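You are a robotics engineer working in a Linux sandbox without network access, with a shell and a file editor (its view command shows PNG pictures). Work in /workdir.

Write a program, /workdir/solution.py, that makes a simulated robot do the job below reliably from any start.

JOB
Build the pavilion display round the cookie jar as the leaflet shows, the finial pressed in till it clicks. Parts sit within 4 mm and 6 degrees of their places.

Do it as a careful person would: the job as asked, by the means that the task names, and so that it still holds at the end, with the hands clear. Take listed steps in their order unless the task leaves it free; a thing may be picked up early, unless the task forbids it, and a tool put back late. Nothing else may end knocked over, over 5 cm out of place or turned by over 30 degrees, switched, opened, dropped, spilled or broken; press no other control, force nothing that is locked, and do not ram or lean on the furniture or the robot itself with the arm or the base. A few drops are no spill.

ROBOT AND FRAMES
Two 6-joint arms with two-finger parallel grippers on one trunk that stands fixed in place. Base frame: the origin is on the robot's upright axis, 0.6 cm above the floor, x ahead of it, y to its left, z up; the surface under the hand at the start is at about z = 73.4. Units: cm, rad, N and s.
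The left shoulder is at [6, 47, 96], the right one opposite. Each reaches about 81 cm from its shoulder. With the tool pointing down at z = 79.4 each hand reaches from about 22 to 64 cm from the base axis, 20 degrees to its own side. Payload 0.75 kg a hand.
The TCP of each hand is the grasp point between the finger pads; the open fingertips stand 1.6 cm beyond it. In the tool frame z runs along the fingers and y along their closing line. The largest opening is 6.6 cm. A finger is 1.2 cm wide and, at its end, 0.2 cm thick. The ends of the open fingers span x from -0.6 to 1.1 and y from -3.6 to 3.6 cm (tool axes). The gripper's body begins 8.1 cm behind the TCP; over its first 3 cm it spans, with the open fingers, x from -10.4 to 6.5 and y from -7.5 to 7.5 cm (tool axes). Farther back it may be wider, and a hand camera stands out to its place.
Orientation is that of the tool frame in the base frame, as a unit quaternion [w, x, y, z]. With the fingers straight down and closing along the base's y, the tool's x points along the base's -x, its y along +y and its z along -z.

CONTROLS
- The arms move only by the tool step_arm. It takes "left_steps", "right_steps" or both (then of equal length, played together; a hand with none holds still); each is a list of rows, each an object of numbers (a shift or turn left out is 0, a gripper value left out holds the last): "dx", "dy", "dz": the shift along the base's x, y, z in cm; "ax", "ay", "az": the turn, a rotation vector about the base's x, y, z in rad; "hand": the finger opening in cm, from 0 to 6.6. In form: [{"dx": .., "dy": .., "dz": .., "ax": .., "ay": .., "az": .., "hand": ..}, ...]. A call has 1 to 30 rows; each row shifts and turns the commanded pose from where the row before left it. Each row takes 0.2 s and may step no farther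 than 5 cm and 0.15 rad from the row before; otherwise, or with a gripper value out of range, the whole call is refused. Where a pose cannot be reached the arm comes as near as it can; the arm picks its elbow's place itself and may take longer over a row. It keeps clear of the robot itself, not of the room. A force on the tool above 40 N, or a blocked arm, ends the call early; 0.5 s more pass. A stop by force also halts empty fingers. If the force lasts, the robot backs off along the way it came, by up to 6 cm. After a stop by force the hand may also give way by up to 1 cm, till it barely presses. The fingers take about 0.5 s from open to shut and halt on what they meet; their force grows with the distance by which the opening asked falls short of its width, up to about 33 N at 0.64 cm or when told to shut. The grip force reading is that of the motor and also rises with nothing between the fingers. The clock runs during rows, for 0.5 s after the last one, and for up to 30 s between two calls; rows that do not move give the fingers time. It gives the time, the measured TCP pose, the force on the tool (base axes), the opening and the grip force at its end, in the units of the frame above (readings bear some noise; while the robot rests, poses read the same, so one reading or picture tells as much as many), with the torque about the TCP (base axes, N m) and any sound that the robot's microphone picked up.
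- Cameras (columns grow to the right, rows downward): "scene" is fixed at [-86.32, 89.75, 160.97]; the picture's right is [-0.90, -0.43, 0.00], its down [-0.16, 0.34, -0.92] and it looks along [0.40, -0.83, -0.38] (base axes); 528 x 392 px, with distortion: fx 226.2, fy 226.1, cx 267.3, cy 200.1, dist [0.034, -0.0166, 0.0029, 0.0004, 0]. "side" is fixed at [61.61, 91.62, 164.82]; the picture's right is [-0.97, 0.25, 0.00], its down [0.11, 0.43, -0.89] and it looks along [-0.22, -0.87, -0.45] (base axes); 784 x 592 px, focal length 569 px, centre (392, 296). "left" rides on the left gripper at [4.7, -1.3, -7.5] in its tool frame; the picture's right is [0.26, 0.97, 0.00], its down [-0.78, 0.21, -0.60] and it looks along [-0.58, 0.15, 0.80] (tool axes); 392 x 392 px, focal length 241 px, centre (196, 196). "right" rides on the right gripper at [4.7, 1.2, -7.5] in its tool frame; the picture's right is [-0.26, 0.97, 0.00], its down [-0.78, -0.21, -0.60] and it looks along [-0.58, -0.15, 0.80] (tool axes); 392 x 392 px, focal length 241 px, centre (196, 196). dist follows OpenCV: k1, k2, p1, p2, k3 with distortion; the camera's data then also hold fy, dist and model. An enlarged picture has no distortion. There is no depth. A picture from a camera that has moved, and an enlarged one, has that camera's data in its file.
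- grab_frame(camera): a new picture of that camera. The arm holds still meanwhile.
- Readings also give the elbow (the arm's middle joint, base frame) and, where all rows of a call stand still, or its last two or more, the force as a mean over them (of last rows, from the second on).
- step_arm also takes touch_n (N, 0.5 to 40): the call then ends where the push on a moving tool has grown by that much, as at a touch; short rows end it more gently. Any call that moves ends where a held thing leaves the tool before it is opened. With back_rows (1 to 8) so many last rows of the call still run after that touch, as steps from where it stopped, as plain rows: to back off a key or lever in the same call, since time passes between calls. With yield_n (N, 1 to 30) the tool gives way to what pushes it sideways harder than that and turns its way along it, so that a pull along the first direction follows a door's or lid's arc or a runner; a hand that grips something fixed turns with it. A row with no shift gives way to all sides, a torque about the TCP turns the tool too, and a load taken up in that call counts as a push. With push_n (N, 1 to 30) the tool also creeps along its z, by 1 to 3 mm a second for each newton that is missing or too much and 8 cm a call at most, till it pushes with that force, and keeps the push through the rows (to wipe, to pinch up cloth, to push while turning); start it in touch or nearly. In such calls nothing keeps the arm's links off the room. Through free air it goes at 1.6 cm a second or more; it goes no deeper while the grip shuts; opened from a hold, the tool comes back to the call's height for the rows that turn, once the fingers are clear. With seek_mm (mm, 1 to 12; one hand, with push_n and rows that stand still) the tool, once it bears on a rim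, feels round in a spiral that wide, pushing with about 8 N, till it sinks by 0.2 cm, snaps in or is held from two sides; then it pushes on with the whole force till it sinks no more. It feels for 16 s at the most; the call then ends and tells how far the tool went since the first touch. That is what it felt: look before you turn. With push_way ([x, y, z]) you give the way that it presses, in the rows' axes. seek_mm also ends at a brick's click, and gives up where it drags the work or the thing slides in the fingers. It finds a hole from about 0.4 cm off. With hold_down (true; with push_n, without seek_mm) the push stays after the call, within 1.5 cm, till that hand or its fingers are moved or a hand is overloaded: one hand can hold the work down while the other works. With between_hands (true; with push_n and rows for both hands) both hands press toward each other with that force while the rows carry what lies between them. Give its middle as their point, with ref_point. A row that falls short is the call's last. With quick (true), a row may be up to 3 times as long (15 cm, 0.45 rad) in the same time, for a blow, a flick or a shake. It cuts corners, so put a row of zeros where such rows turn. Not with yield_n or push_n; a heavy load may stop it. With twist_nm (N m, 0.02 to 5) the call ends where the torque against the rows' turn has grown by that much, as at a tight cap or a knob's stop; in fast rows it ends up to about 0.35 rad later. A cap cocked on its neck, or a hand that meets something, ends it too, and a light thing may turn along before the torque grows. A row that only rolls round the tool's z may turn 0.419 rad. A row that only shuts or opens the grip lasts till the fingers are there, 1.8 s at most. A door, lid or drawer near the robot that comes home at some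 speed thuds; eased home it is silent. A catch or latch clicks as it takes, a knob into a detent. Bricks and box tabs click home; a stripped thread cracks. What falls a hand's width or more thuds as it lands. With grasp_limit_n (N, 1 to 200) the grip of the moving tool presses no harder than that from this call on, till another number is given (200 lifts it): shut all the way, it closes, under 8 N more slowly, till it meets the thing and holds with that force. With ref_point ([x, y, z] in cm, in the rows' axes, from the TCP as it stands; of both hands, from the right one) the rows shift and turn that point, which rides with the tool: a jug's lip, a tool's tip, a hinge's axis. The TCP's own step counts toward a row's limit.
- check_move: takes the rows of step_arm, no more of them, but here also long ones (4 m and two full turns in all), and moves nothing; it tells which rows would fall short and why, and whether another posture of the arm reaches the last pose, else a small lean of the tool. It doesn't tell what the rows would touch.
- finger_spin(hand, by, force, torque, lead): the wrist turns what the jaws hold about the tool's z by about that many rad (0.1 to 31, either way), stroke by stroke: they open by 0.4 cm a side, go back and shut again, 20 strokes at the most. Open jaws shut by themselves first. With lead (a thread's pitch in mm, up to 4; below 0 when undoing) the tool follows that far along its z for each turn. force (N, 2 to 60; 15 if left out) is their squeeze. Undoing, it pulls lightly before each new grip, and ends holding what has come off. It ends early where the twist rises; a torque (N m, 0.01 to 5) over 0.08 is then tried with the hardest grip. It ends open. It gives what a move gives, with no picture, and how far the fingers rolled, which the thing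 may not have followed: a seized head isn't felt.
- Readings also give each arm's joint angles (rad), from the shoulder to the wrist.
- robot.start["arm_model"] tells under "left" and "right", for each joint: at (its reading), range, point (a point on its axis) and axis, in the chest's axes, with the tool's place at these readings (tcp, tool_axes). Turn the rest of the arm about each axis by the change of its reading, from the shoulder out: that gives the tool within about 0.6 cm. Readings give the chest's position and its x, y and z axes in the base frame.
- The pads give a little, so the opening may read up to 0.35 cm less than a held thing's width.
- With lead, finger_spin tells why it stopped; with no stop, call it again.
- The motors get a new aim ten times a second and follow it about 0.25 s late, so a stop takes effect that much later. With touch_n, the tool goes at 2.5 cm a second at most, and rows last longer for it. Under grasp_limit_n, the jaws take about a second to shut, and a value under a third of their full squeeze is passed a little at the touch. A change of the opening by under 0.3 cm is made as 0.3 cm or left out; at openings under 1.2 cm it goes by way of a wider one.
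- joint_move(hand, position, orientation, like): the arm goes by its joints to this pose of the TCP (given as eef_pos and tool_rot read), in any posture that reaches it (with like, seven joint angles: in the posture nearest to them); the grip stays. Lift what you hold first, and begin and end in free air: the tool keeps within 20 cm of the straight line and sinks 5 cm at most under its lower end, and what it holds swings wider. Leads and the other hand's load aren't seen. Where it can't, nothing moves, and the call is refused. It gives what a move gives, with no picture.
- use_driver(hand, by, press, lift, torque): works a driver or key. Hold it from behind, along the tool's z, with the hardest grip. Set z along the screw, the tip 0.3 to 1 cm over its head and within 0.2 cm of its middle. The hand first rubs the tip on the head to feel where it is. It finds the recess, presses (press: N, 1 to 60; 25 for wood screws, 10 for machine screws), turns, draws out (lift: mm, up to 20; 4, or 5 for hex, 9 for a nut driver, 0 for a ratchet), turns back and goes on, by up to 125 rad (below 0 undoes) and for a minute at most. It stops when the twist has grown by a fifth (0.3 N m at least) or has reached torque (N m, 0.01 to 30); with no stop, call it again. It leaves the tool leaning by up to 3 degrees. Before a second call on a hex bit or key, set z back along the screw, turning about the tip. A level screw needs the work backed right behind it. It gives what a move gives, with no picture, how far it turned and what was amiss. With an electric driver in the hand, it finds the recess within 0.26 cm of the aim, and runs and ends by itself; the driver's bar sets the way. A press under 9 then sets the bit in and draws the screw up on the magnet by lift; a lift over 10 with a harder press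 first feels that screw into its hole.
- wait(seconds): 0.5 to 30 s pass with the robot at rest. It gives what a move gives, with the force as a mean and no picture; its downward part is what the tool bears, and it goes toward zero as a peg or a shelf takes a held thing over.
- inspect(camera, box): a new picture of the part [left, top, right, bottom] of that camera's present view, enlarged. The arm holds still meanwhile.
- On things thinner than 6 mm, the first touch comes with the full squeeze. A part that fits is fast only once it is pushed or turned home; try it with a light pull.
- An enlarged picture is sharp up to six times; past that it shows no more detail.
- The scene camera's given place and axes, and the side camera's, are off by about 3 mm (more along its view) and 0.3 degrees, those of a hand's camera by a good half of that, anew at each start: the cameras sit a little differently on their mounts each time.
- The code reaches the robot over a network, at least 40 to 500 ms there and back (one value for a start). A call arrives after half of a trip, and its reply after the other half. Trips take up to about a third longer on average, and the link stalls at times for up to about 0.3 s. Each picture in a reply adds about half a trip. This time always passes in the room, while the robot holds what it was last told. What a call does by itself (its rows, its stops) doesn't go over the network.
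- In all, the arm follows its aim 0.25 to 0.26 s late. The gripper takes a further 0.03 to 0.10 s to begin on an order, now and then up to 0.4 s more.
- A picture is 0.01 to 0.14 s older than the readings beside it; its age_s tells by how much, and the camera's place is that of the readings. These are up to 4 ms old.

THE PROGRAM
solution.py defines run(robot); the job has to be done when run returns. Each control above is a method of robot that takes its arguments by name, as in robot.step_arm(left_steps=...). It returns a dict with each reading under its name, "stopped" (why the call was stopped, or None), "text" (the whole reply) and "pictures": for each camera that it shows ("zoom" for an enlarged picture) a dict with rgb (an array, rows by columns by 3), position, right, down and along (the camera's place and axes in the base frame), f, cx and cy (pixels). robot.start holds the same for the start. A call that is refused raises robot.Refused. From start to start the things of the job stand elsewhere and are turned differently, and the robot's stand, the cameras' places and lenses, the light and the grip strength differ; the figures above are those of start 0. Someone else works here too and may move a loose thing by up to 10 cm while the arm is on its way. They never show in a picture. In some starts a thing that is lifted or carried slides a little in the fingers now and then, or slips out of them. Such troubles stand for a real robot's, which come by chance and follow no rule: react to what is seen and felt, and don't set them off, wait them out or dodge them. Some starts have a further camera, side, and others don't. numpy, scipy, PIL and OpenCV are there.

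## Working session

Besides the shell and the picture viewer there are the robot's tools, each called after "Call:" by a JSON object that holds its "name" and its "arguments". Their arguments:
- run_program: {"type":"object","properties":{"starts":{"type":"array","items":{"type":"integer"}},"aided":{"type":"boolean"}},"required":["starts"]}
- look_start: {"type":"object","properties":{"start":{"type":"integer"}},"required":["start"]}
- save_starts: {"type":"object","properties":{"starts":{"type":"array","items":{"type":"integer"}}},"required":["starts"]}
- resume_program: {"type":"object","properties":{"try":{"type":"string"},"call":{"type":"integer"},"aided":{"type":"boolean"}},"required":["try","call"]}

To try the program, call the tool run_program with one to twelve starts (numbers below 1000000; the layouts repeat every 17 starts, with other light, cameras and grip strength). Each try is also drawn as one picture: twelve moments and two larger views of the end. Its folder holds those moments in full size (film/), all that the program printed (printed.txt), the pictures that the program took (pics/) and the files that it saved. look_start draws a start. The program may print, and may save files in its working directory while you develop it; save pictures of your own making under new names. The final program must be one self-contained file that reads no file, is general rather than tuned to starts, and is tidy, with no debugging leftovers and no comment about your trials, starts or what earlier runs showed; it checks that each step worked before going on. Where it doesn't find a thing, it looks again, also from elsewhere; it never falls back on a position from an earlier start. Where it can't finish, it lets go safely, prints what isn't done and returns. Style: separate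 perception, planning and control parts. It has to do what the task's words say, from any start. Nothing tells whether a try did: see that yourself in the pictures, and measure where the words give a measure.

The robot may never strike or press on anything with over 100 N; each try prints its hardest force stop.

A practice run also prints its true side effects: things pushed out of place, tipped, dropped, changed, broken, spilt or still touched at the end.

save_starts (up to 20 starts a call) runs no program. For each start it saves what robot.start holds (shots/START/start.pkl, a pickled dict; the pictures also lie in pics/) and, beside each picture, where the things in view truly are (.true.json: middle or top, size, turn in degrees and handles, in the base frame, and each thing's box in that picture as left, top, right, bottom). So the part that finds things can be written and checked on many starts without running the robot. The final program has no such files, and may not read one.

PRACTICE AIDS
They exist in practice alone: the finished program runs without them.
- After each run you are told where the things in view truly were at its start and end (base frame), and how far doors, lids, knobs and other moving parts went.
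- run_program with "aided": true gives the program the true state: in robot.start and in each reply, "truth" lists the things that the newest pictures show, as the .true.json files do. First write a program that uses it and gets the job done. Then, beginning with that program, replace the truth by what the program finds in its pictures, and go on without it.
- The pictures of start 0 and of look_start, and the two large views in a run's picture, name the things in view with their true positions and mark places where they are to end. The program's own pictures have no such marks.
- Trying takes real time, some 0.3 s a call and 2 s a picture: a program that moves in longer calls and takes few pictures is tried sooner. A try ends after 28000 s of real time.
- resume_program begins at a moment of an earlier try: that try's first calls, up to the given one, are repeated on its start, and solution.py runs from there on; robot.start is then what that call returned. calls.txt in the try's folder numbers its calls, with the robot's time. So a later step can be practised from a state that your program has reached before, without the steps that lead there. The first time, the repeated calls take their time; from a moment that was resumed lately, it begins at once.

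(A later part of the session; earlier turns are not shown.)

View /workdir/pics/m.png

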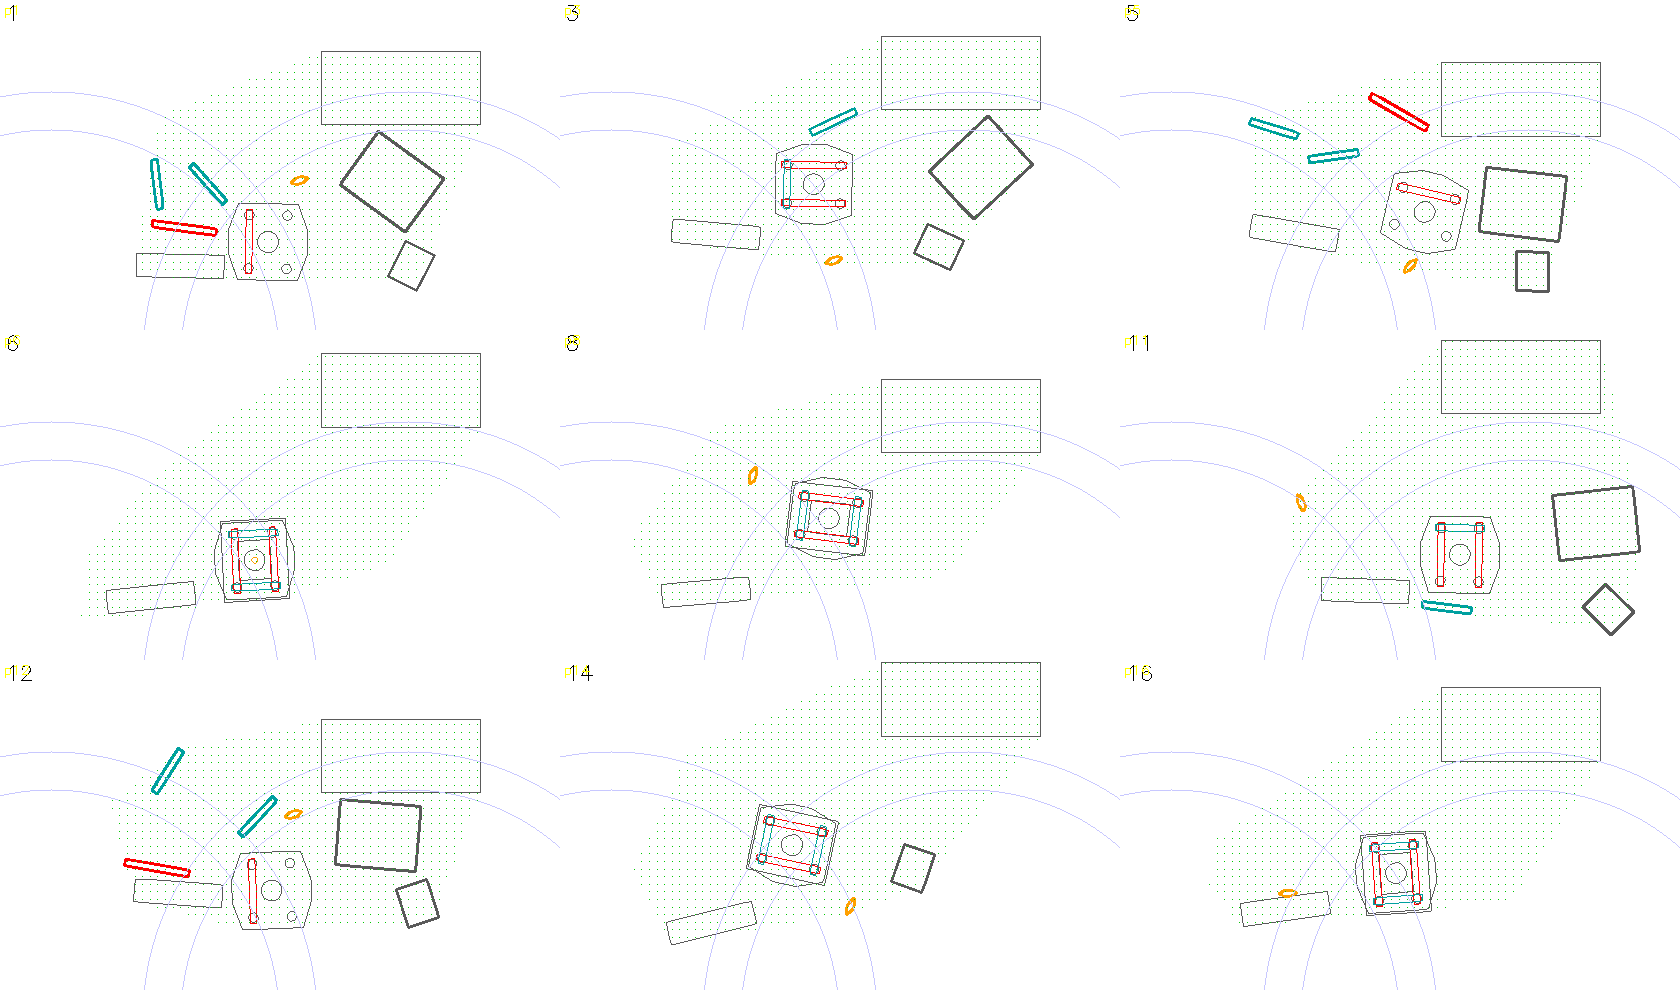

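```bash
cd /workdir; ls; ls dev src; wc -l src/*.py; cat src/10_math.py src/20_solids.py src/25_parts.py
```

```text
dev
old
pics
runs
shots
solution.py
src
start0
dev:
G.json
build.py
cal.py
cal2.py
calf.py
ed.py
kin.py
kin2.py
layouts.py
lib.py
log.py
mont.py
o1.txt
plot.py
pshapes.py
psim.py
res_finial.pkl
res_holder.pkl
res_jar.pkl
res_long beam.pkl
res_plinth.pkl
res_short beam.pkl
res_steep roof.pkl
res_wide roof.pkl
rp.py
s1.py
stands.py
t1.py
t10.py
t11.py
t2.py
t3.py
t4.py
t5.py
t6.py
t7.py
t8.py
t9.py
x1.py
x2.py
x3.py
x4.py
x5.py
xbase.py
y1.py
y2.py

src:
10_math.py
20_solids.py
25_parts.py
27_kinematics.py
30_fit.py
35_world.py
40_vision.py
50_space.py
55_moves.py
57_seats.py
60_control.py
65_handling.py
70_job.py
   122 src/10_math.py
   220 src/20_solids.py
   140 src/25_parts.py
    54 src/27_kinematics.py
   199 src/30_fit.py
   201 src/35_world.py
   234 src/40_vision.py
   127 src/50_space.py
   238 src/55_moves.py
   103 src/57_seats.py
   148 src/60_control.py
   263 src/65_handling.py
   100 src/70_job.py
  2149 total
"""Builds the pavilion display round the cookie jar. Units: cm, rad, N and s."""
import itertools
from collections import namedtuple
from contextlib import suppress

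import cv2
import numpy as np
from scipy.linalg import block_diag
from scipy.spatial import ConvexHull, cKDTree
from scipy.spatial.transform import Rotation

# =============================================================================
# Geometry: poses are 4 x 4 matrices, twists are (shift, rotation vector)
# =============================================================================

X, Y, UP = np.eye(3)


def turn_about(axis, angles):
    """Rotation matrices about the coordinate axis with this index."""
    i, j = (axis + 1) % 3, (axis + 2) % 3
    R = np.zeros(np.shape(angles) + (3, 3))
    R[..., axis, axis] = 1
    R[..., i, i] = R[..., j, j] = np.cos(angles)
    R[..., j, i] = np.sin(angles)
    R[..., i, j] = -R[..., j, i]
    return R


def rot_x(angles):
    return turn_about(0, angles)


def rot_y(angles):
    return turn_about(1, angles)


def rot_z(angles):
    return turn_about(2, angles)


def rot(vector):
    return cv2.Rodrigues(np.array(vector, float))[0]


def rotvec(R):
    return Rotation.from_matrix(R).as_rotvec()


def swing(a, b):
    """The least rotation that takes direction a to direction b."""
    return rot(unit(np.cross(a, b)) * angle_between(a, b))


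def pose(p=(0, 0, 0), R=np.eye(3)):
    T = np.zeros(np.broadcast_shapes(np.shape(p)[:-1], R.shape[:-2]) + (4, 4))
    T[..., :3, :3], T[..., :3, 3], T[..., 3, 3] = R, p, 1
    return T


def inverse(T):
    return np.linalg.inv(T)


def apply(T, points):
    return np.asarray(points, float) @ T[:3, :3].T + T[:3, 3]


def shifted(T, shift):
    return pose(T[..., :3, 3] + shift, T[..., :3, :3])


def withdrawn(T, distance):
    """T moved back along its own z."""
    return shifted(T, -np.asarray(distance)[..., None] * T[..., :3, 2])


def twisted(T, twist):
    """T shifted, and turned about its own origin, in its parent's axes."""
    return pose(T[:3, 3] + twist[:3], rot(twist[3:]) @ T[:3, :3])


def twist_to(A, B):
    """The twist that takes A to B."""
    return np.r_[B[:3, 3] - A[:3, 3], rotvec(B[:3, :3] @ A[:3, :3].T)]


def spread(shift, turn):
    """The covariance of a twist with these standard deviations (one each, or one per axis)."""
    return np.diag(np.r_[np.broadcast_to(shift, 3), np.broadcast_to(turn, 3)] ** 2 + 1e-9)


def norm(v):
    return np.linalg.norm(v, axis=-1)


def unit(v):
    v = np.asarray(v, float)
    return v / np.maximum(norm(v), 1e-9)[..., None]


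def heading(v):
    return np.arctan2(v[..., 1], v[..., 0])


def angle_between(a, b):
    return np.arccos(np.clip((unit(a) * unit(b)).sum(-1), -1, 1))


def around(count):
    return np.arange(count) * 2 * np.pi / count


def grid(*axes):
    """All combinations of the values on these axes, one to a row."""
    return np.array(list(itertools.product(*axes)), float)


def beyond(value, limit):
    return np.maximum(value - limit, 0)


# =============================================================================
# Models: convex solids, holes, and the shapes made of them
# =============================================================================


class Solid:
    """A convex body. One without a material is not looked for in pictures."""

    def __init__(self, corners, material=None):
        self.corners, self.material = np.array(corners, float), material
        hull = ConvexHull(self.corners)
        self.triangles = self.corners[hull.simplices]
        self.planes = np.unique(hull.equations.round(5), axis=0)
        self.middle = (self.corners.min(0) + self.corners.max(0)) / 2
        self.radius = norm(self.corners - self.middle).max()

    def distance(self, points):
        """A lower bound on the distance from each point; below zero inside."""
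        return (points @ self.planes[:, :3].T + self.planes[:, 3]).max(-1)

    def hides(self, points, eye, swell):
        """Whether the solid, swollen by so much, lies between each point and the eye."""
        a = points @ self.planes[:, :3].T + (self.planes[:, 3] - swell)
        b = self.planes[:, :3] @ eye + self.planes[:, 3] - swell
        t = a / np.where(np.abs(a - b) < 1e-9, 1e-9, a - b)
        enter = np.where(a > 0, t, 0).max(1)
        leave = np.where(b > 0, t, 1).min(1)
        return (enter < leave) & ~((a > 0) & (b > 0)).any(1)

    def surface(self, spacing):
        points = []
        for a, b, c in self.triangles:
            count = int(1.5 * norm([b - a, c - a, c - b]).max() / spacing) + 1
            i, j = np.tril_indices(count + 1)
            points.append(a + (np.outer(i, b - a) + np.outer(j, c - b)) / count)
        points = np.vstack([self.corners] + points)
        return points[np.unique(np.rint(points / spacing) @ (1e6, 1e3, 1), return_index=True)[1]]


class Block(Solid):
    """A solid with straight edges."""

    TRIM = 0.1

    def __init__(self, corners, material=None):
        super().__init__(corners, material)
        on = np.abs(self.corners @ self.planes[:, :3].T + self.planes[:, 3]) < 1e-3
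        self.edges = [(self.corners[i], self.corners[j], self.planes[on[i] & on[j]])
                      for i, j in itertools.combinations(range(len(on)), 2)
                      if (on[i] & on[j]).sum() == 2]

    def outline(self, eye, spacing):
        """Yields points, tangents and outward normals of the silhouette from the eye."""
        for a, b, faces in self.edges:
            front = faces[:, :3] @ eye + faces[:, 3] > 0
            if front[0] != front[1]:
                yield segment(a, b, faces[:, :3].sum(0), spacing, self.TRIM)


class Hip(Block):
    """A hipped roof. Ribs cover its sloping edges, so only the level ones are outlined."""

    TRIM = 0.5

    def __init__(self, corners):
        super().__init__(corners, "tile")
        self.edges = [e for e in self.edges if e[0][2] == e[1][2]]


class Turned(Solid):
    """A solid of revolution with the profile (z, radius) about the z of a frame."""

    def __init__(self, profile, material=None, frame=np.eye(4)):
        super().__init__(apply(frame, [(r * np.cos(a), r * np.sin(a), z)
                                       for z, r in profile for a in around(12)]), material)
        self.frame, self.profile = frame, np.array(profile, float)
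        step = np.diff(self.profile, axis=0)
        self.normals = np.vstack([(-1, 0), unit(np.c_[-step[:, 1], step[:, 0]]), (1, 0)])

    def outline(self, eye, spacing):
        R = self.frame[:3, :3]
        for points, tangents, normals in self._outline(apply(inverse(self.frame), eye), spacing):
            yield apply(self.frame, points), tangents @ R.T, normals @ R.T

    def _outline(self, eye, spacing):
        off_axis = max(norm(eye[:2]), 1e-6)
        for k, (z, r) in enumerate(self.profile):
            points, tangents, radial = circle(z * UP, r, spacing)
            below, above = (nz * UP + nr * radial for nz, nr in self.normals[k:k + 2])
            keep = (((eye - points) * below).sum(1) > 0) != (((eye - points) * above).sum(1) > 0)
            yield points[keep], tangents[keep], (below + above)[keep]
        for (z0, r0), (z1, r1), (nz, nr) in zip(self.profile, self.profile[1:], self.normals[1:]):
            cosine = (r0 + (z0 - eye[2]) * nz / nr) / off_axis
            if abs(cosine) < 1:
                for radial in rot_z(heading(eye) + np.arccos(cosine) * np.array([-1, 1])) @ X:
                    yield segment(r0 * radial + z0 * UP, r1 * radial + z1 * UP,
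                                  nz * UP + nr * radial, spacing, 0.03)


class Hole:
    """A chamfered bore in a face that looks along +z or -z; it shows as a dark spot."""

    material = "dark"

    def __init__(self, mouth, radius, chamfer, facing=1):
        self.mouth = np.array(mouth, float)
        self.radius, self.chamfer, self.out = radius, chamfer, facing * UP

    def outline(self, eye, spacing):
        if unit(eye - self.mouth) @ self.out < 0.3:
            return
        points, tangents, radial = circle(self.mouth - self.chamfer * self.out, self.radius,
                                          min(spacing, self.radius * 0.6))
        rays = eye - points
        points = points + rays * (self.chamfer / (rays @ self.out))[:, None]
        keep = norm(points - self.mouth) < self.radius + self.chamfer
        yield points[keep], tangents[keep], radial[keep]


def segment(a, b, normal, spacing, trim):
    way, length = unit(b - a), norm(b - a) - 2 * trim
    count = max(int(length / spacing + 0.7), 0)
    along = trim + (np.arange(count) + 0.5) * length / max(count, 1)
    return a + along[:, None] * way, np.tile(way, (count, 1)), np.tile(normal, (count, 1))


def circle(centre, radius, spacing):
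    axes = rot_z(around(max(int(2 * np.pi * radius / spacing), 6)))
    return centre + radius * axes[..., 0], axes[..., 1], axes[..., 0]


def loft(*sections):
    """The corners of rectangular sections, each (z, half length, half width)."""
    return np.vstack([grid((-x, x), (-y, y), [z]) for z, x, y in sections])


def ribs(foot, head, radius):
    """The rods along the four sloping edges of a roof, from one section to another."""
    return [Turned([(0, radius), (norm(b - a), radius)], "tile", pose(a, swing(UP, b - a)))
            for a, b in zip(loft(foot), loft(head))]


def passes(body, rays, eye, swell):
    """Whether each ray from the eye passes through the bounding sphere of a solid or shape."""
    to = body.middle - eye
    return to @ to - np.maximum(rays @ to, 0) ** 2 < (body.radius + 2 * abs(swell)) ** 2


class Shape:
    """Solids and holes in one frame, and a skin of points on them."""

    def __init__(self, solids, holes=(), spacing=0.6):
        self.solids, self.holes = list(solids), list(holes)
        self._enclose(np.vstack([s.corners for s in self.solids]))
        skins = [s.surface(spacing) for s in self.solids]
        self.skin = np.vstack(skins)
        self.materials = np.repeat([s.material or "" for s in self.solids], [len(s) for s in skins])

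    def _enclose(self, corners):
        self.corners, self.low, self.high = corners, corners.min(0), corners.max(0)
        self.middle = (self.low + self.high) / 2
        self.radius = norm(corners - self.middle).max()

    def gap(self, points, most):
        """A lower bound, capped at most, on the distance to the nearest of the points."""
        points = points[((points > self.low - most) & (points < self.high + most)).all(1)]
        return min(s.distance(points).min(initial=most) for s in self.solids) if len(points) else most

    def hides(self, points, eye, swell, material=None):
        hidden = np.zeros(len(points), bool)
        rays = unit(points - eye)
        if passes(self, rays, eye, swell).any():
            for solid in self.solids:
                if material in (None, solid.material):
                    near = passes(solid, rays, eye, swell) & ~hidden
                    if near.any():
                        hidden[near] = solid.hides(points[near], eye, swell)
        return hidden

    def runs(self, eye, spacing):
        return [(*run, np.full(len(run[0]), feature.material))
                for feature in self.solids + self.holes if feature.material
                for run in feature.outline(eye, spacing)]

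    def outline(self, eye, spacing):
        """Points, tangents, normals, materials and edge numbers of what shows from the eye."""
        runs = [(*np.zeros((3, 0, 3)), np.full(0, ""))] + self.runs(eye, spacing)
        columns = [np.concatenate(c) for c in zip(*runs)]
        columns.append(np.repeat(np.arange(len(runs)), [len(run[0]) for run in runs]))
        shown = ~self.hides(columns[0], eye, -0.01)
        return [c[shown] for c in columns]


class Group(Shape):
    """Bodies, each (shape, pose), that are looked for as one."""

    def __init__(self, bodies):
        self.bodies = bodies
        self._enclose(np.vstack([apply(T, shape.corners) for shape, T in bodies]))
        self.skin = np.vstack([apply(T, shape.skin) for shape, T in bodies])
        self.materials = np.concatenate([shape.materials for shape, _ in bodies])

    def hides(self, points, eye, swell, material=None):
        return hidden_by(self.bodies, points, eye, swell, material)

    def runs(self, eye, spacing):
        return [(apply(T, points), tangents @ T[:3, :3].T, normals @ T[:3, :3].T, materials)
                for shape, T in self.bodies
                for points, tangents, normals, materials in shape.runs(apply(inverse(T), eye), spacing)]


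def hidden_by(bodies, points, eye, swell, material=None):
    """Whether any of the bodies, each (shape, pose), lies between each point and the eye."""
    hidden = np.zeros(len(points), bool)
    for shape, T in bodies:
        R, origin = T[:3, :3], T[:3, 3]
        hidden |= shape.hides((points - origin) @ R, (eye - origin) @ R, swell, material)
    return hidden


# =============================================================================
# Models: the kit and the robot
# =============================================================================

# A place to hold a part by: a point, the closing lines through it, the width there, how far the
# fingertips go past the point, and the greatest lean of the tool from the upright.
Grip = namedtuple("Grip", "point lines width depth lean")

HALF_TURNS = pose(R=rot_z(around(2)))
ALL_ROUND = pose(R=rot_z(around(24)))
PIN_PLACES = grid((-7, 7), (-5, 5), [0])


class Kind(Shape):
    """A kind of thing on the table, and how it is handled.

    rests: the ways it can lie on the table. turns: the turns that leave it as it was.
    mates: its points that enter the seat. lead: how far it goes in.
    play: how far off the mates may be as it starts in.
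    """

    def __init__(self, name, solids, holes=(), rests=(np.eye(4),), turns=(np.eye(4),),
                 grips=(), mates=((0, 0, 0),), lead=0.0, play=0.0, spacing=0.6):
        super().__init__(solids, holes, spacing)
        self.name, self.grips, self.lead, self.play = name, grips, lead, play
        self.rests, self.turns, self.mates = np.array(rests), np.array(turns), np.array(mates, float)
        self.round = turns is ALL_ROUND

    def nearest_copy(self, T, like):
        """Of the poses that look the same as T, the one that is turned least from like."""
        if self.round:
            return pose(T[:3, 3], swing(like[:3, 2], T[:3, 2]) @ like[:3, :3])
        return max(T @ self.turns, key=lambda copy: np.trace(like[:3, :3].T @ copy[:3, :3]))

    def resting(self, T, level):
        """The pose that a part comes to rest in when it is let go on the table at about T."""
        copy, rest = max(itertools.product(T @ self.turns, self.rests), key=lambda pair: pair[0][2, :3] @ pair[1][2, :3])
        M = copy[:3, :3] @ rest[:3, :3].T
        rest = pose(level * UP, rot_z(np.arctan2(M[1, 0] - M[0, 1], M[0, 0] + M[1, 1]))) @ rest
        return shifted(rest, (apply(T, self.middle) - apply(rest, self.middle)) * (1, 1, 0))


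def beam(name, colour, half_span, lead):
    return Kind(name, [Block(loft((-0.78, half_span + 1.48, 0.78), (0.78, half_span + 1.48, 0.78)), colour)],
                [Hole((x, 0, 0.78 * side), 0.4, 0.09, side) for x, side in grid((-half_span, half_span), (-1, 1))],
                rests=pose(0.8 * UP, rot_x([0, np.pi / 2])),
                turns=np.concatenate([HALF_TURNS, HALF_TURNS @ pose(R=rot_x(np.pi))]),
                grips=[Grip((x, 0, 0), (Y, -Y, UP, -UP), 1.6, 1.2, 1.0) for x in (0, 3 - half_span, half_span - 3)],
                mates=grid((-half_span, half_span), [0], [0]), lead=lead, play=0.12)


def lying(height, slope=0.0):
    return pose(height * UP, rot_y(np.pi / 2 + slope))


PLINTH = Kind("plinth",
              [Block(loft((0.24, 9.98, 7.975), (2.8, 9.98, 7.975)), "wood"),
               Solid(loft((0, 3.1, 10.4), (1.1, 3.1, 10.4), (1.9, 3.1, 9.2)))],
              [Hole(p + 2.8 * UP, 0.61, 0.08) for p in PIN_PLACES], turns=HALF_TURNS)
HOLDER = Kind("post holder", [Block(loft((0, 11.5, 2.96), (2.4, 11.5, 2.96)), "pale")],
              [Hole((9, 0, 2.4), 0.35, 0.08)])
LEAFLET = Kind("leaflet",
               [Block(np.vstack([grid((-21, 21), (-9.6, -9.3), [0.1]), grid((-21, 21), (5.8, 6.1), [26.4])]), "paper"),
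                Solid(np.vstack([grid((-21, 21), (-9.2, 9.7), [0]), grid((-21, 21), [6], [26])]))],
               spacing=1.2)
JAR = Kind("cookie jar",
           [Turned([(0, 2.6), (4.62, 2.6)]), Turned([(4.62, 2.75), (5.57, 2.75), (5.7, 2.67)], "teal")],
           rests=(np.eye(4), lying(2.6, -0.03)), turns=ALL_ROUND,
           grips=[Grip((0, 0, 5.1), (Y, -Y), 5.5, 1.5, 0.9)], lead=0.8, play=0.1)
POST = Kind("post",
            [Turned([(-1.6, 0.4), (-1.4, 0.54), (0, 0.54)], "wood"),
             Turned([(0, 1.27), (0.39, 1.27), (1.38, 0.97)], "dark"),
             Turned([(1.38, 0.81), (10, 0.81)], "wood"),
             Turned([(10, 0.345), (13.6, 0.345), (13.9, 0.18)], "pale")],
            rests=[lying(1.32, 0.052)], turns=ALL_ROUND,
            grips=[Grip((0, 0, 8.3), (Y, -Y), 1.6, 1.3, 1.3)], mates=[(0, 0, -1.6)], lead=1.6, play=0.1)
LONG_BEAM = beam("long beam", "red", 7, 3.9)
SHORT_BEAM = beam("short beam", "teal", 5, 2.3)
WIDE_ROOF = Kind("wide roof",
                 [Block(loft((0, 9.89, 7.9), (0.97, 9.89, 7.9)), "wood"),
                  Hip(loft((0.97, 10.5, 8.52), (3.55, 5, 3.97))),
                  Block(loft((3.53, 2.58, 1.79), (5.14, 2.58, 1.79), (5.35, 2.36, 1.57)), "pale"),
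                  *ribs((1.06, 10.5, 8.52), (3.46, 5, 3.97), 0.15)],
                 [Hole(p, 0.42, 0.1, -1) for p in PIN_PLACES], turns=HALF_TURNS,
                 grips=[Grip((0, 0, 4.65), (Y, -Y), 3.6, 0.7, 0.8), Grip((0, 0, 4.65), (X, -X), 5.2, 0.7, 0.8)],
                 mates=PIN_PLACES, lead=0.7, play=0.13)
STEEP_ROOF = Kind("steep roof",
                  [Block(loft((0, 4.09, 3.09), (2.12, 4.09, 3.09)), "wood"),
                   Hip(loft((2.12, 5.1, 4.125), (7.5, 2.53, 0.77))),
                   Block(loft((7.5, 2.72, 0.725), (9.1, 2.72, 0.725)), "tile"),
                   *ribs((2.26, 5.1, 4.125), (7.47, 2.53, 0.77), 0.155)],
                  [Hole((0, 0, 9.1), 0.305, 0.08)], turns=HALF_TURNS,
                  grips=[Grip((0, 0, 8.5), (Y, -Y), 1.5, 0.7, 0.8)],
                  mates=loft((0, 2.6, 1.8)), lead=1.8, play=0.12)
FINIAL = Kind("finial",
              [Turned([(-1, 0.18), (-0.85, 0.275), (0, 0.275)], "gold"),
               Turned([(0, 0.69), (0.3, 0.69), (0.5, 0.48)], "gold"),
               Turned([(0.5, 0.48), (0.9, 0.79), (1.95, 0.79), (2.65, 0.27)], "gold"),
               Turned([(2.65, 0.27), (3.4, 0.05)], "gold")],
              rests=[lying(0.8)], turns=ALL_ROUND,
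              grips=[Grip((0, 0, 1.4), (Y, -Y), 1.6, 0.6, 1.1), Grip((0, 0, 1.2), (UP, -UP), 4.4, 0.6, 0.8)],
              mates=[(0, 0, -1)], lead=1.0, play=0.07, spacing=0.3)

KIT = (PLINTH, LEAFLET, WIDE_ROOF, STEEP_ROOF, HOLDER, JAR, POST, POST, POST, POST,
       LONG_BEAM, LONG_BEAM, SHORT_BEAM, SHORT_BEAM, FINIAL)
HOLDER_SEATS = pose(grid((-9, -4.5, 0, 4.5), [0], [2.4]))
# The leaflet's steps in their order: a kind of part, and its seats in the plinth's frame.
STEPS = ((JAR, pose([(0, 0, 2.0)])),
         (POST, pose(PIN_PLACES + 2.8 * UP)),
         (LONG_BEAM, pose(grid([0], (-5, 5), [13.6]))),
         (SHORT_BEAM, pose(grid((-7, 7), [0], [15.2]), rot_z(np.pi / 2))),
         (WIDE_ROOF, pose([(0, 0, 16.0)])),
         (STEEP_ROOF, pose([(0, 0, 19.6)])),
         (FINIAL, pose([(0, 0, 28.7)])))

# The kind of part whose pin, tenon or hole takes each kind.
BEARERS = {LONG_BEAM: POST, SHORT_BEAM: POST, WIDE_ROOF: POST, STEEP_ROOF: WIDE_ROOF, FINIAL: STEEP_ROOF}

WIDEST = 6.6
FINGERTIP = np.array([0.3, 0, 1.6])


def finger(side, opening=0.0):
    """The solids of one finger, in the tool's frame."""
    blade = np.vstack([grid((-0.17, 0.8), (0, 0.22), [1.6]), grid((-1.97, 1.9), (0.48, 2.32), [-3.6])])
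    root = np.vstack([grid((-2.07, 2.0), (0.38, 2.42), [-3.5]), grid((-2.1, 2.9), (0.3, 2.8), (-4.6, -8))])
    blade, root = ((corners + opening / 2 * Y) * (1, side, 1) for corners in (blade, root))
    return [Block(blade, "dark"), Solid(root)]


FINGERS = {side: Shape(finger(side), spacing=1.5) for side in (-1, 1)}
LENS = Shape([Solid(grid((3, 6.8), (-3, 3), (-11, -6.8)))], spacing=1.5)
GRIPPER = Shape([Solid(grid((-4, 4), (-7.8, 7.8), (-12, -7.9))),
                 Solid(grid((-10.8, 0), (-3, 3), (-15, -7.9))),
                 Solid(grid((-3.8, 3.8), (-3.5, 3.5), (-23, -12)))], spacing=1.5)
LINK = Shape([Solid(grid((-3.2, 3.2), (-4, 4), (-3, 32)))], spacing=2)
# The front of the deck that the arms stand on, from midway between the shoulders.
DECK = Shape([Solid(grid((6, 13), (-66, 66), (-18, -12.2)))], spacing=1.5)
```

```bash
cd /workdir; cat src/27_kinematics.py src/35_world.py src/50_space.py
```

```text
# =============================================================================
# Models: kinematics. Joints: waist, shoulder, elbow, forearm roll, wrist pitch, tool roll
# =============================================================================

UPPER_ARM, FOREARM, HAND_LENGTH = np.array([5.95, 0, 30.0]), 30.0, 19.98
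UPPER_LENGTH, UPPER_BEND = norm(UPPER_ARM), np.arctan2(UPPER_ARM[0], UPPER_ARM[2])


def links(shoulder, q):
    """The poses of the upper arm, the forearm and the tool."""
    upper = rot_z(q[0]) @ rot_y(q[1])
    fore = upper @ rot_y(q[2])
    tool = fore @ rot_z(q[3]) @ rot_y(q[4]) @ rot_z(q[5])
    elbow = shoulder + upper @ UPPER_ARM
    return (pose(shoulder, upper @ rot_y(UPPER_BEND)), pose(elbow, fore),
            pose(elbow + FOREARM * fore[:, 2] + HAND_LENGTH * tool[:, 2], tool))


def forward(shoulder, q):
    return links(shoulder, q)[2]


def backward(shoulder, T):
    """The joints, with the wrist pitch positive, for tool poses; NaN out of reach."""
    wrist = withdrawn(T, HAND_LENGTH)[..., :3, 3] - shoulder
    cosine = (norm(wrist) ** 2 - UPPER_LENGTH ** 2 - FOREARM ** 2) / (2 * UPPER_LENGTH * FOREARM)
    bend = np.arccos(np.where(np.abs(cosine) < 1, cosine, np.nan))
    waist, elbow = heading(wrist), bend + UPPER_BEND
    lift = (np.arctan2(norm(wrist[..., :2]), wrist[..., 2]) - UPPER_BEND
            - np.arctan2(FOREARM * np.sin(bend), UPPER_LENGTH + FOREARM * np.cos(bend)))
    M = rot_y(-lift - elbow) @ rot_z(-waist) @ T[..., :3, :3]
    return np.stack([waist, lift, elbow, heading(M[..., 2]), np.arccos(np.clip(M[..., 2, 2], -1, 1)),
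                     np.arctan2(M[..., 2, 1], -M[..., 2, 0])], -1)


def joint_twists(shoulder, q, point):
    """The twist about a point that each joint makes, one to a column."""
    upper, fore, tool = links(shoulder, q)
    wrist = withdrawn(tool, HAND_LENGTH)[:3, 3]
    pivots = np.array([shoulder, shoulder, fore[:3, 3], wrist, wrist, wrist])
    axes = np.array([UP, upper[:3, 1], fore[:3, 1], fore[:3, 2], fore[:3, :3] @ rot_z(q[3]) @ Y, tool[:3, 2]])
    return np.hstack([np.cross(axes, point - pivots), axes]).T


def finger_bodies(tool, opening):
    return [(shape, shifted(tool, side * opening / 2 * tool[:3, 1])) for side, shape in FINGERS.items()]


def arm_bodies(shoulder, q, opening):
    """The arm's pieces as (shape, pose), its camera first."""
    upper, fore, tool = links(shoulder, q)
    return [(LENS, tool), (GRIPPER, tool), (LINK, fore), (LINK, upper)] + finger_bodies(tool, opening)


# =============================================================================
# Perception: one Kalman filter over the arms' errors and the places of all things
# =============================================================================


class Frame:
    """An estimated pose, which may ride on another frame."""

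    def __init__(self, local=np.eye(4), parent=None):
        self.local, self.parent = local, parent

    @property
    def world(self):
        return self.local if self.parent is None else self.parent.world @ self.local

    def chain(self):
        return [self] + (self.parent.chain() if self.parent else [])

    def twists(self, point):
        """The twist about a point that each of the frame's six states makes, one to a column."""
        axes = self.parent.world[:3, :3] if self.parent else np.eye(3)
        twists = block_diag(axes, axes)
        twists[:3, 3:] = np.cross(axes.T, point - self.world[:3, 3]).T
        return twists

    def nudge(self, change):
        self.local = twisted(self.local, change)


class Hand(Frame):
    """The end of an arm. Its states are the offsets of the joints from their readings.

    The tool frame takes up the small error that changes with posture and load.
    """

    def __init__(self, name, shoulder, mount):
        super().__init__()
        self.name, self.shoulder = name, shoulder
        self.readings, self.offsets, self.opening = np.zeros(6), np.zeros(6), WIDEST
        self.tool = Frame(parent=self)
        self.camera = Frame(mount, self.tool)

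    @property
    def joints(self):
        return self.readings + self.offsets

    def twists(self, point):
        return joint_twists(self.shoulder, self.joints, point)

    def nudge(self, change):
        self.offsets = self.offsets + change
        self.local = forward(self.shoulder, self.joints)

    def posture(self, tool):
        return backward(self.shoulder, tool @ inverse(self.tool.local))

    def bodies(self):
        """The arm's pieces as (shape, pose), its camera first."""
        return arm_bodies(self.shoulder, self.joints, self.opening)[:4] + finger_bodies(self.tool.world, self.opening)


class Part(Frame):
    """A thing on the table, in a seat of another thing, or in a hand.

    With no parent it is lost; its hint is then where it was last seen or glimpsed, if anywhere.
    """

    def __init__(self, kind):
        super().__init__()
        self.kind, self.seat, self.hint = kind, None, None

    @property
    def known(self):
        return not isinstance(self.chain()[-1], Part)

    @property
    def middle(self):
        return apply(self.world, self.kind.middle)

    @property
    def skin(self):
        return apply(self.world, self.kind.skin)


class World:
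    """What is believed about the hands and the things, with the covariance of all of it."""

    JOINT_OFFSETS = spread(0.015, 0.04)
    POSTURE_ERROR = spread(0.12, 0.0035)
    READING_ERROR = spread(0.02, 0.0006)
    MOUNT_ERROR = spread(0.2, 0.004)
    SHAPE_ERROR = spread(0.015, 0.0015)
    ON_TABLE = spread(0.015, 0.0015)
    IN_SEAT = spread((0.05, 0.05, 0.02), (0.004, 0.004, 0.01))

    def __init__(self, hands, table_height):
        self.hands, self.table = hands, Frame(pose(table_height * UP))
        self.parts = [Part(kind) for kind in KIT]
        priors = {self.table: spread((0, 0, 1.5), 0), **{part: self.IN_SEAT for part in self.parts}}
        for hand in hands:
            priors.update({hand: self.JOINT_OFFSETS, hand.tool: self.POSTURE_ERROR, hand.camera: self.MOUNT_ERROR})
        self.rows = {frame: slice(6 * k, 6 * k + 6) for k, frame in enumerate(priors)}
        self.cov = block_diag(*priors.values())
        self.plinth, self.holder = self.of_kind(PLINTH)[0], self.of_kind(HOLDER)[0]
        for post, seat in zip(self.of_kind(POST), HOLDER_SEATS):
            post.parent, post.local, post.seat = self.holder, seat, seat

    @property
    def level(self):
        return self.table.local[2, 3]

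    def of_kind(self, kind):
        return [part for part in self.parts if part.kind is kind]

    def riders(self, frame):
        return [part for part in self.parts if part.parent is frame]

    def held_by(self, hand):
        return next(iter(self.riders(hand.tool)), None)

    def other(self, hand):
        return self.hands[hand is self.hands[0]]

    def empty_seats(self, kind):
        """The seats, each (base, pose in it), that are free for a kind of part."""
        seats = [(self.plinth, seat) for seat in dict(STEPS).get(kind, ())]
        seats += [(self.holder, seat) for seat in HOLDER_SEATS if kind is POST]
        return [(base, seat) for base, seat in seats if base.known and not any(
            part.kind is kind and norm((seat - part.local)[:3, 3]) < 1 for part in self.riders(base))]

    def shape_of(self, part):
        """The shape of a part with all that rides on it."""
        riders = [(rider.kind, rider.local) for rider in self.riders(part)]
        return Group([(part.kind, pose())] + riders) if riders else part.kind

    def things(self, skip=()):
        """All that is known to stand round the arms, as (shape, pose)."""
        deck = DECK, pose(np.mean([hand.shoulder for hand in self.hands], 0))
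        return [(part.kind, part.world) for part in self.parts if part.known and part not in skip] + [deck]

    def move(self, hand, readings):
        """Takes in new joint readings; the posture's error is partly a new one."""
        kept, rows = np.exp(-norm(readings - hand.readings) / 1.2), self.rows[hand.tool]
        hand.readings = readings
        hand.nudge(np.zeros(6))
        hand.tool.local = twisted(pose(), kept * twist_to(pose(), hand.tool.local))
        self.cov[rows] *= kept
        self.cov[:, rows] *= kept
        self.cov[rows, rows] += (1 - kept ** 2) * self.POSTURE_ERROR

    def loosen(self, frame, cov):
        self.cov[self.rows[frame], self.rows[frame]] += cov

    def put(self, part, parent, T, cov):
        """Starts a part's estimate afresh, riding on a parent."""
        part.parent, part.local, part.seat = parent, inverse(parent.world) @ T, None
        self.cov[self.rows[part]] = self.cov[:, self.rows[part]] = 0
        self.loosen(part, cov)

    def put_on_table(self, part, T, shift, turn):
        self.put(part, self.table, T, self.ON_TABLE + spread((shift, shift, 0), (0, 0, turn)))

    def lose(self, part):
        part.hint, part.local, part.parent = part.middle, part.world, None

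    def jacobian(self, frame, base, point, axes=np.eye(3)):
        """The twist of a frame against a base, about a point and in these axes, for each state."""
        J = np.zeros((6, len(self.cov)))
        for sign, end in ((1, frame), (-1, base)):
            for link in end.chain():
                J[:, self.rows[link]] += sign * link.twists(point)
        return block_diag(axes.T, axes.T) @ J

    def seen_from(self, frame, camera):
        """A frame's pose in a camera's frame, with its Jacobian and its covariance."""
        J = self.jacobian(frame, camera, frame.world[:3, 3], camera.world[:3, :3])
        return inverse(camera.world) @ frame.world, J, J @ self.cov @ J.T

    def doubt(self, frame, base, points):
        """The largest standard deviation, sideways, of points on a frame against a base."""
        rows = [self.jacobian(frame, base, point)[:2] for point in points]
        return np.sqrt(max(np.linalg.eigvalsh(J @ self.cov @ J.T)[-1] for J in rows))

    def learn(self, frame, camera, fit):
        """Takes in a fit of a frame's shape in a camera's picture."""
        temper = inverse(np.eye(6) + fit.information @ self.SHAPE_ERROR)
        information, pull = temper @ fit.information, temper @ fit.pull
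        change = np.zeros(len(self.cov))
        for _ in range(4):
            T, J, cov = self.seen_from(frame, camera)
            gain = self.cov @ J.T @ inverse(np.eye(6) + information @ cov)
            step = gain @ (pull - information @ (twist_to(fit.pose, T) - J @ change)) - change
            change += step
            for link, rows in self.rows.items():
                link.nudge(step[rows])
            if norm(J @ step) < 0.2:
                break
        self.cov -= gain @ information @ (J @ self.cov)
        self.cov = (self.cov + self.cov.T) / 2


# =============================================================================
# Planning: postures, clearances, routes and viewpoints
# =============================================================================

PARKED = np.array([0, -0.65, 2.0, 0, 1.6, 0])
LOWEST_JOINTS = np.array([-1.9, -1.2, 0.58, -2.6, 0.3, -2.85])
HIGHEST_JOINTS = np.array([1.9, 1.195, 2.8, 2.6, 2.1, 2.85])
JOINT_RESERVE = np.array([0.5, 0.025, 0.2, 0.4, 0.08, 0.17])
TRAVEL_GAP, ARM_GAP, TALLEST = 2.5, 3.5, 32


def in_range(hand, q, reserve=0):
    """Whether postures keep within the joints' working range, widened by a share of their reserve."""
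    readings, spare = q - hand.offsets, reserve * JOINT_RESERVE
    return ((readings > LOWEST_JOINTS - spare) & (readings < HIGHEST_JOINTS + spare)).all(-1)


def strain(hand, q):
    """How awkward postures are: infinite out of reach, near a limit or near a straight wrist."""
    _, lift, elbow, forearm, pitch, roll = np.moveaxis(q, -1, 0)
    cost = ((beyond(1.15, elbow) / 0.35) ** 2 + (beyond(elbow, 2.4) / 0.3) ** 2 + (beyond(lift, 1.05) / 0.1) ** 2
            + (beyond(0.7, pitch) / 0.3) ** 2 + (beyond(pitch, 1.85) / 0.2) ** 2 + 0.15 * forearm ** 2 + 0.1 * roll ** 2)
    return np.where(in_range(hand, q), cost, np.inf)


def cheapest(costs, surcharge, most):
    """The index of the least cost once a slow surcharge is added, or None; it tries at most so many."""
    best, least = None, np.inf
    for k in np.argsort(costs)[:most]:
        if costs[k] >= least:
            break
        total = costs[k] + surcharge(k)
        if total < least:
            best, least = k, total
    return best


class Room:
    """The table and the bodies, each (shape, pose), that an arm has to keep clear of."""

    def __init__(self, level, things, arm=()):
        self.level = level
        self.clouds = [(apply(T, shape.skin), extra) for bodies, extra in ((things, 0), (arm, ARM_GAP))
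                       for shape, T in bodies]
        self.lows = np.array([points.min(0) - extra for points, extra in self.clouds]).reshape(-1, 3)
        self.highs = np.array([points.max(0) + extra for points, extra in self.clouds]).reshape(-1, 3)

    def gap(self, bodies, most=TRAVEL_GAP):
        """The least distance of these bodies from the room, capped at most."""
        for shape, T in bodies:
            corners = apply(T, shape.corners)
            most = min(most, corners[:, 2].min() - self.level)
            near = ((self.lows < corners.max(0) + most) & (self.highs > corners.min(0) - most)).all(1)
            for points, extra in itertools.compress(self.clouds, near):
                most = shape.gap((points - T[:3, 3]) @ T[:3, :3], most + extra) - extra
        return most


def straight(hand, q, shift):
    """Joints that carry the tool along a line from the posture q, drawn in or tilted where they must be."""
    T = shifted(forward(hand.shoulder, q), np.linspace(0 * shift, shift, int(norm(shift) / 1.5) + 2))
    wrist = withdrawn(T, HAND_LENGTH)[:, :3, 3] - hand.shoulder
    path = backward(hand.shoulder, shifted(T, -unit(wrist) * beyond(norm(wrist), max(58.5, norm(wrist[0])))[:, None]))
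    path[:, 4] = np.minimum(path[:, 4], max(q[4], HIGHEST_JOINTS[4] + hand.offsets[4]))
    return path


def route(world, hand, goal):
    """A clear path of joints up, across and down to the goal, as low as may be; None if there is none."""
    load = world.held_by(hand)
    room = Room(world.level, world.things([load]), world.other(hand).bodies())

    def bodies(q):
        arm = arm_bodies(hand.shoulder, q, hand.opening)
        return arm + ([(load.kind, arm[0][1] @ load.local)] if load else [])

    def rise(q, height):
        lowest = min(apply(T, shape.corners)[:, 2].min() for shape, T in bodies(q))
        return straight(hand, q, beyond(world.level + height, lowest) * UP)

    def clear(path, needed):
        return all(room.gap(bodies(q)) >= needed for q in some(path, len(path)))

    margins = np.array([room.gap(bodies(q), 1.5) for q in (hand.joints, goal)])
    margins -= 0.3 * np.abs(margins) + 0.1
    unseen = [apply(part.kind.rests[0], world.shape_of(part).corners)[:, 2].max() for part in world.riders(None)]
    for turn in (None, PARKED):
        for height in np.arange(max([5 if load else 12] + [top + TRAVEL_GAP for top in unseen]), 46, 4):
            up, down = rise(hand.joints, height), rise(goal, height)
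            stops = [up[-1], down[-1]] if turn is None else [up[-1], turn, down[-1]]
            across = np.vstack([np.linspace(a, b, int(np.abs(b - a) @ (30, 30, 22, 10, 12, 6)) + 2)
                                for a, b in zip(stops, stops[1:])])
            path = np.vstack([up, across, down[::-1]])
            if (in_range(hand, path, 1).all() and clear(across[2:-2], 0.9 * TRAVEL_GAP)
                    and clear(up[1:], margins[0]) and clear(down[1:], margins[1])):
                return path
    return None


def viewpoint(world, hand, points, distance, elevation, floor, busy, subjects=(), across=None):
    """A posture from which a hand's camera has a clear view of points on the subjects, or None.

    It stays above the floor and clear of the busy arm's bodies and, where it can, looks square to the heading across.
    """
    tries = grid(around(24), elevation + np.array([-0.15, 0, 0.2, 0.45]),
                 distance * np.array([0.8, 1, 1.25, 1.6, 2.0]), around(8))
    eyes = pose(points.mean(0), rot_z(tries[:, 0]) @ rot_y(np.pi / 2 + tries[:, 1]) @ rot_z(tries[:, 3]))
    eyes = withdrawn(eyes, tries[:, 2])
    tools = eyes @ inverse(hand.camera.local @ pose(R=rot_x(0.33)))
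    q = backward(hand.shoulder, tools)
    costs = (0.4 * strain(hand, q) + 3 * np.abs(tries[:, 1] - elevation) + 2.5 * np.abs(np.log(tries[:, 2] / distance))
             + 0.15 * np.nan_to_num(norm(q - hand.joints)))
    lowest = (tools[:, 2, :3] @ np.vstack([GRIPPER.corners, loft((1.6, 1, 3.6))]).T).min(1) + tools[:, 2, 3]
    costs[lowest < world.level + floor] = np.inf
    if across is not None:
        costs += 1.5 * np.cos(tries[:, 0] - across) ** 2
    room, blockers = Room(world.level, world.things(), busy), world.things(subjects) + list(busy)

    def surcharge(k):
        if room.gap(arm_bodies(hand.shoulder, q[k], WIDEST), 3) < 3:
            return np.inf
        return 5 * hidden_by(blockers, points, eyes[k, :3, 3], 0).mean()

    best = cheapest(costs, surcharge, 300)
    return None if best is None else q[best]
```

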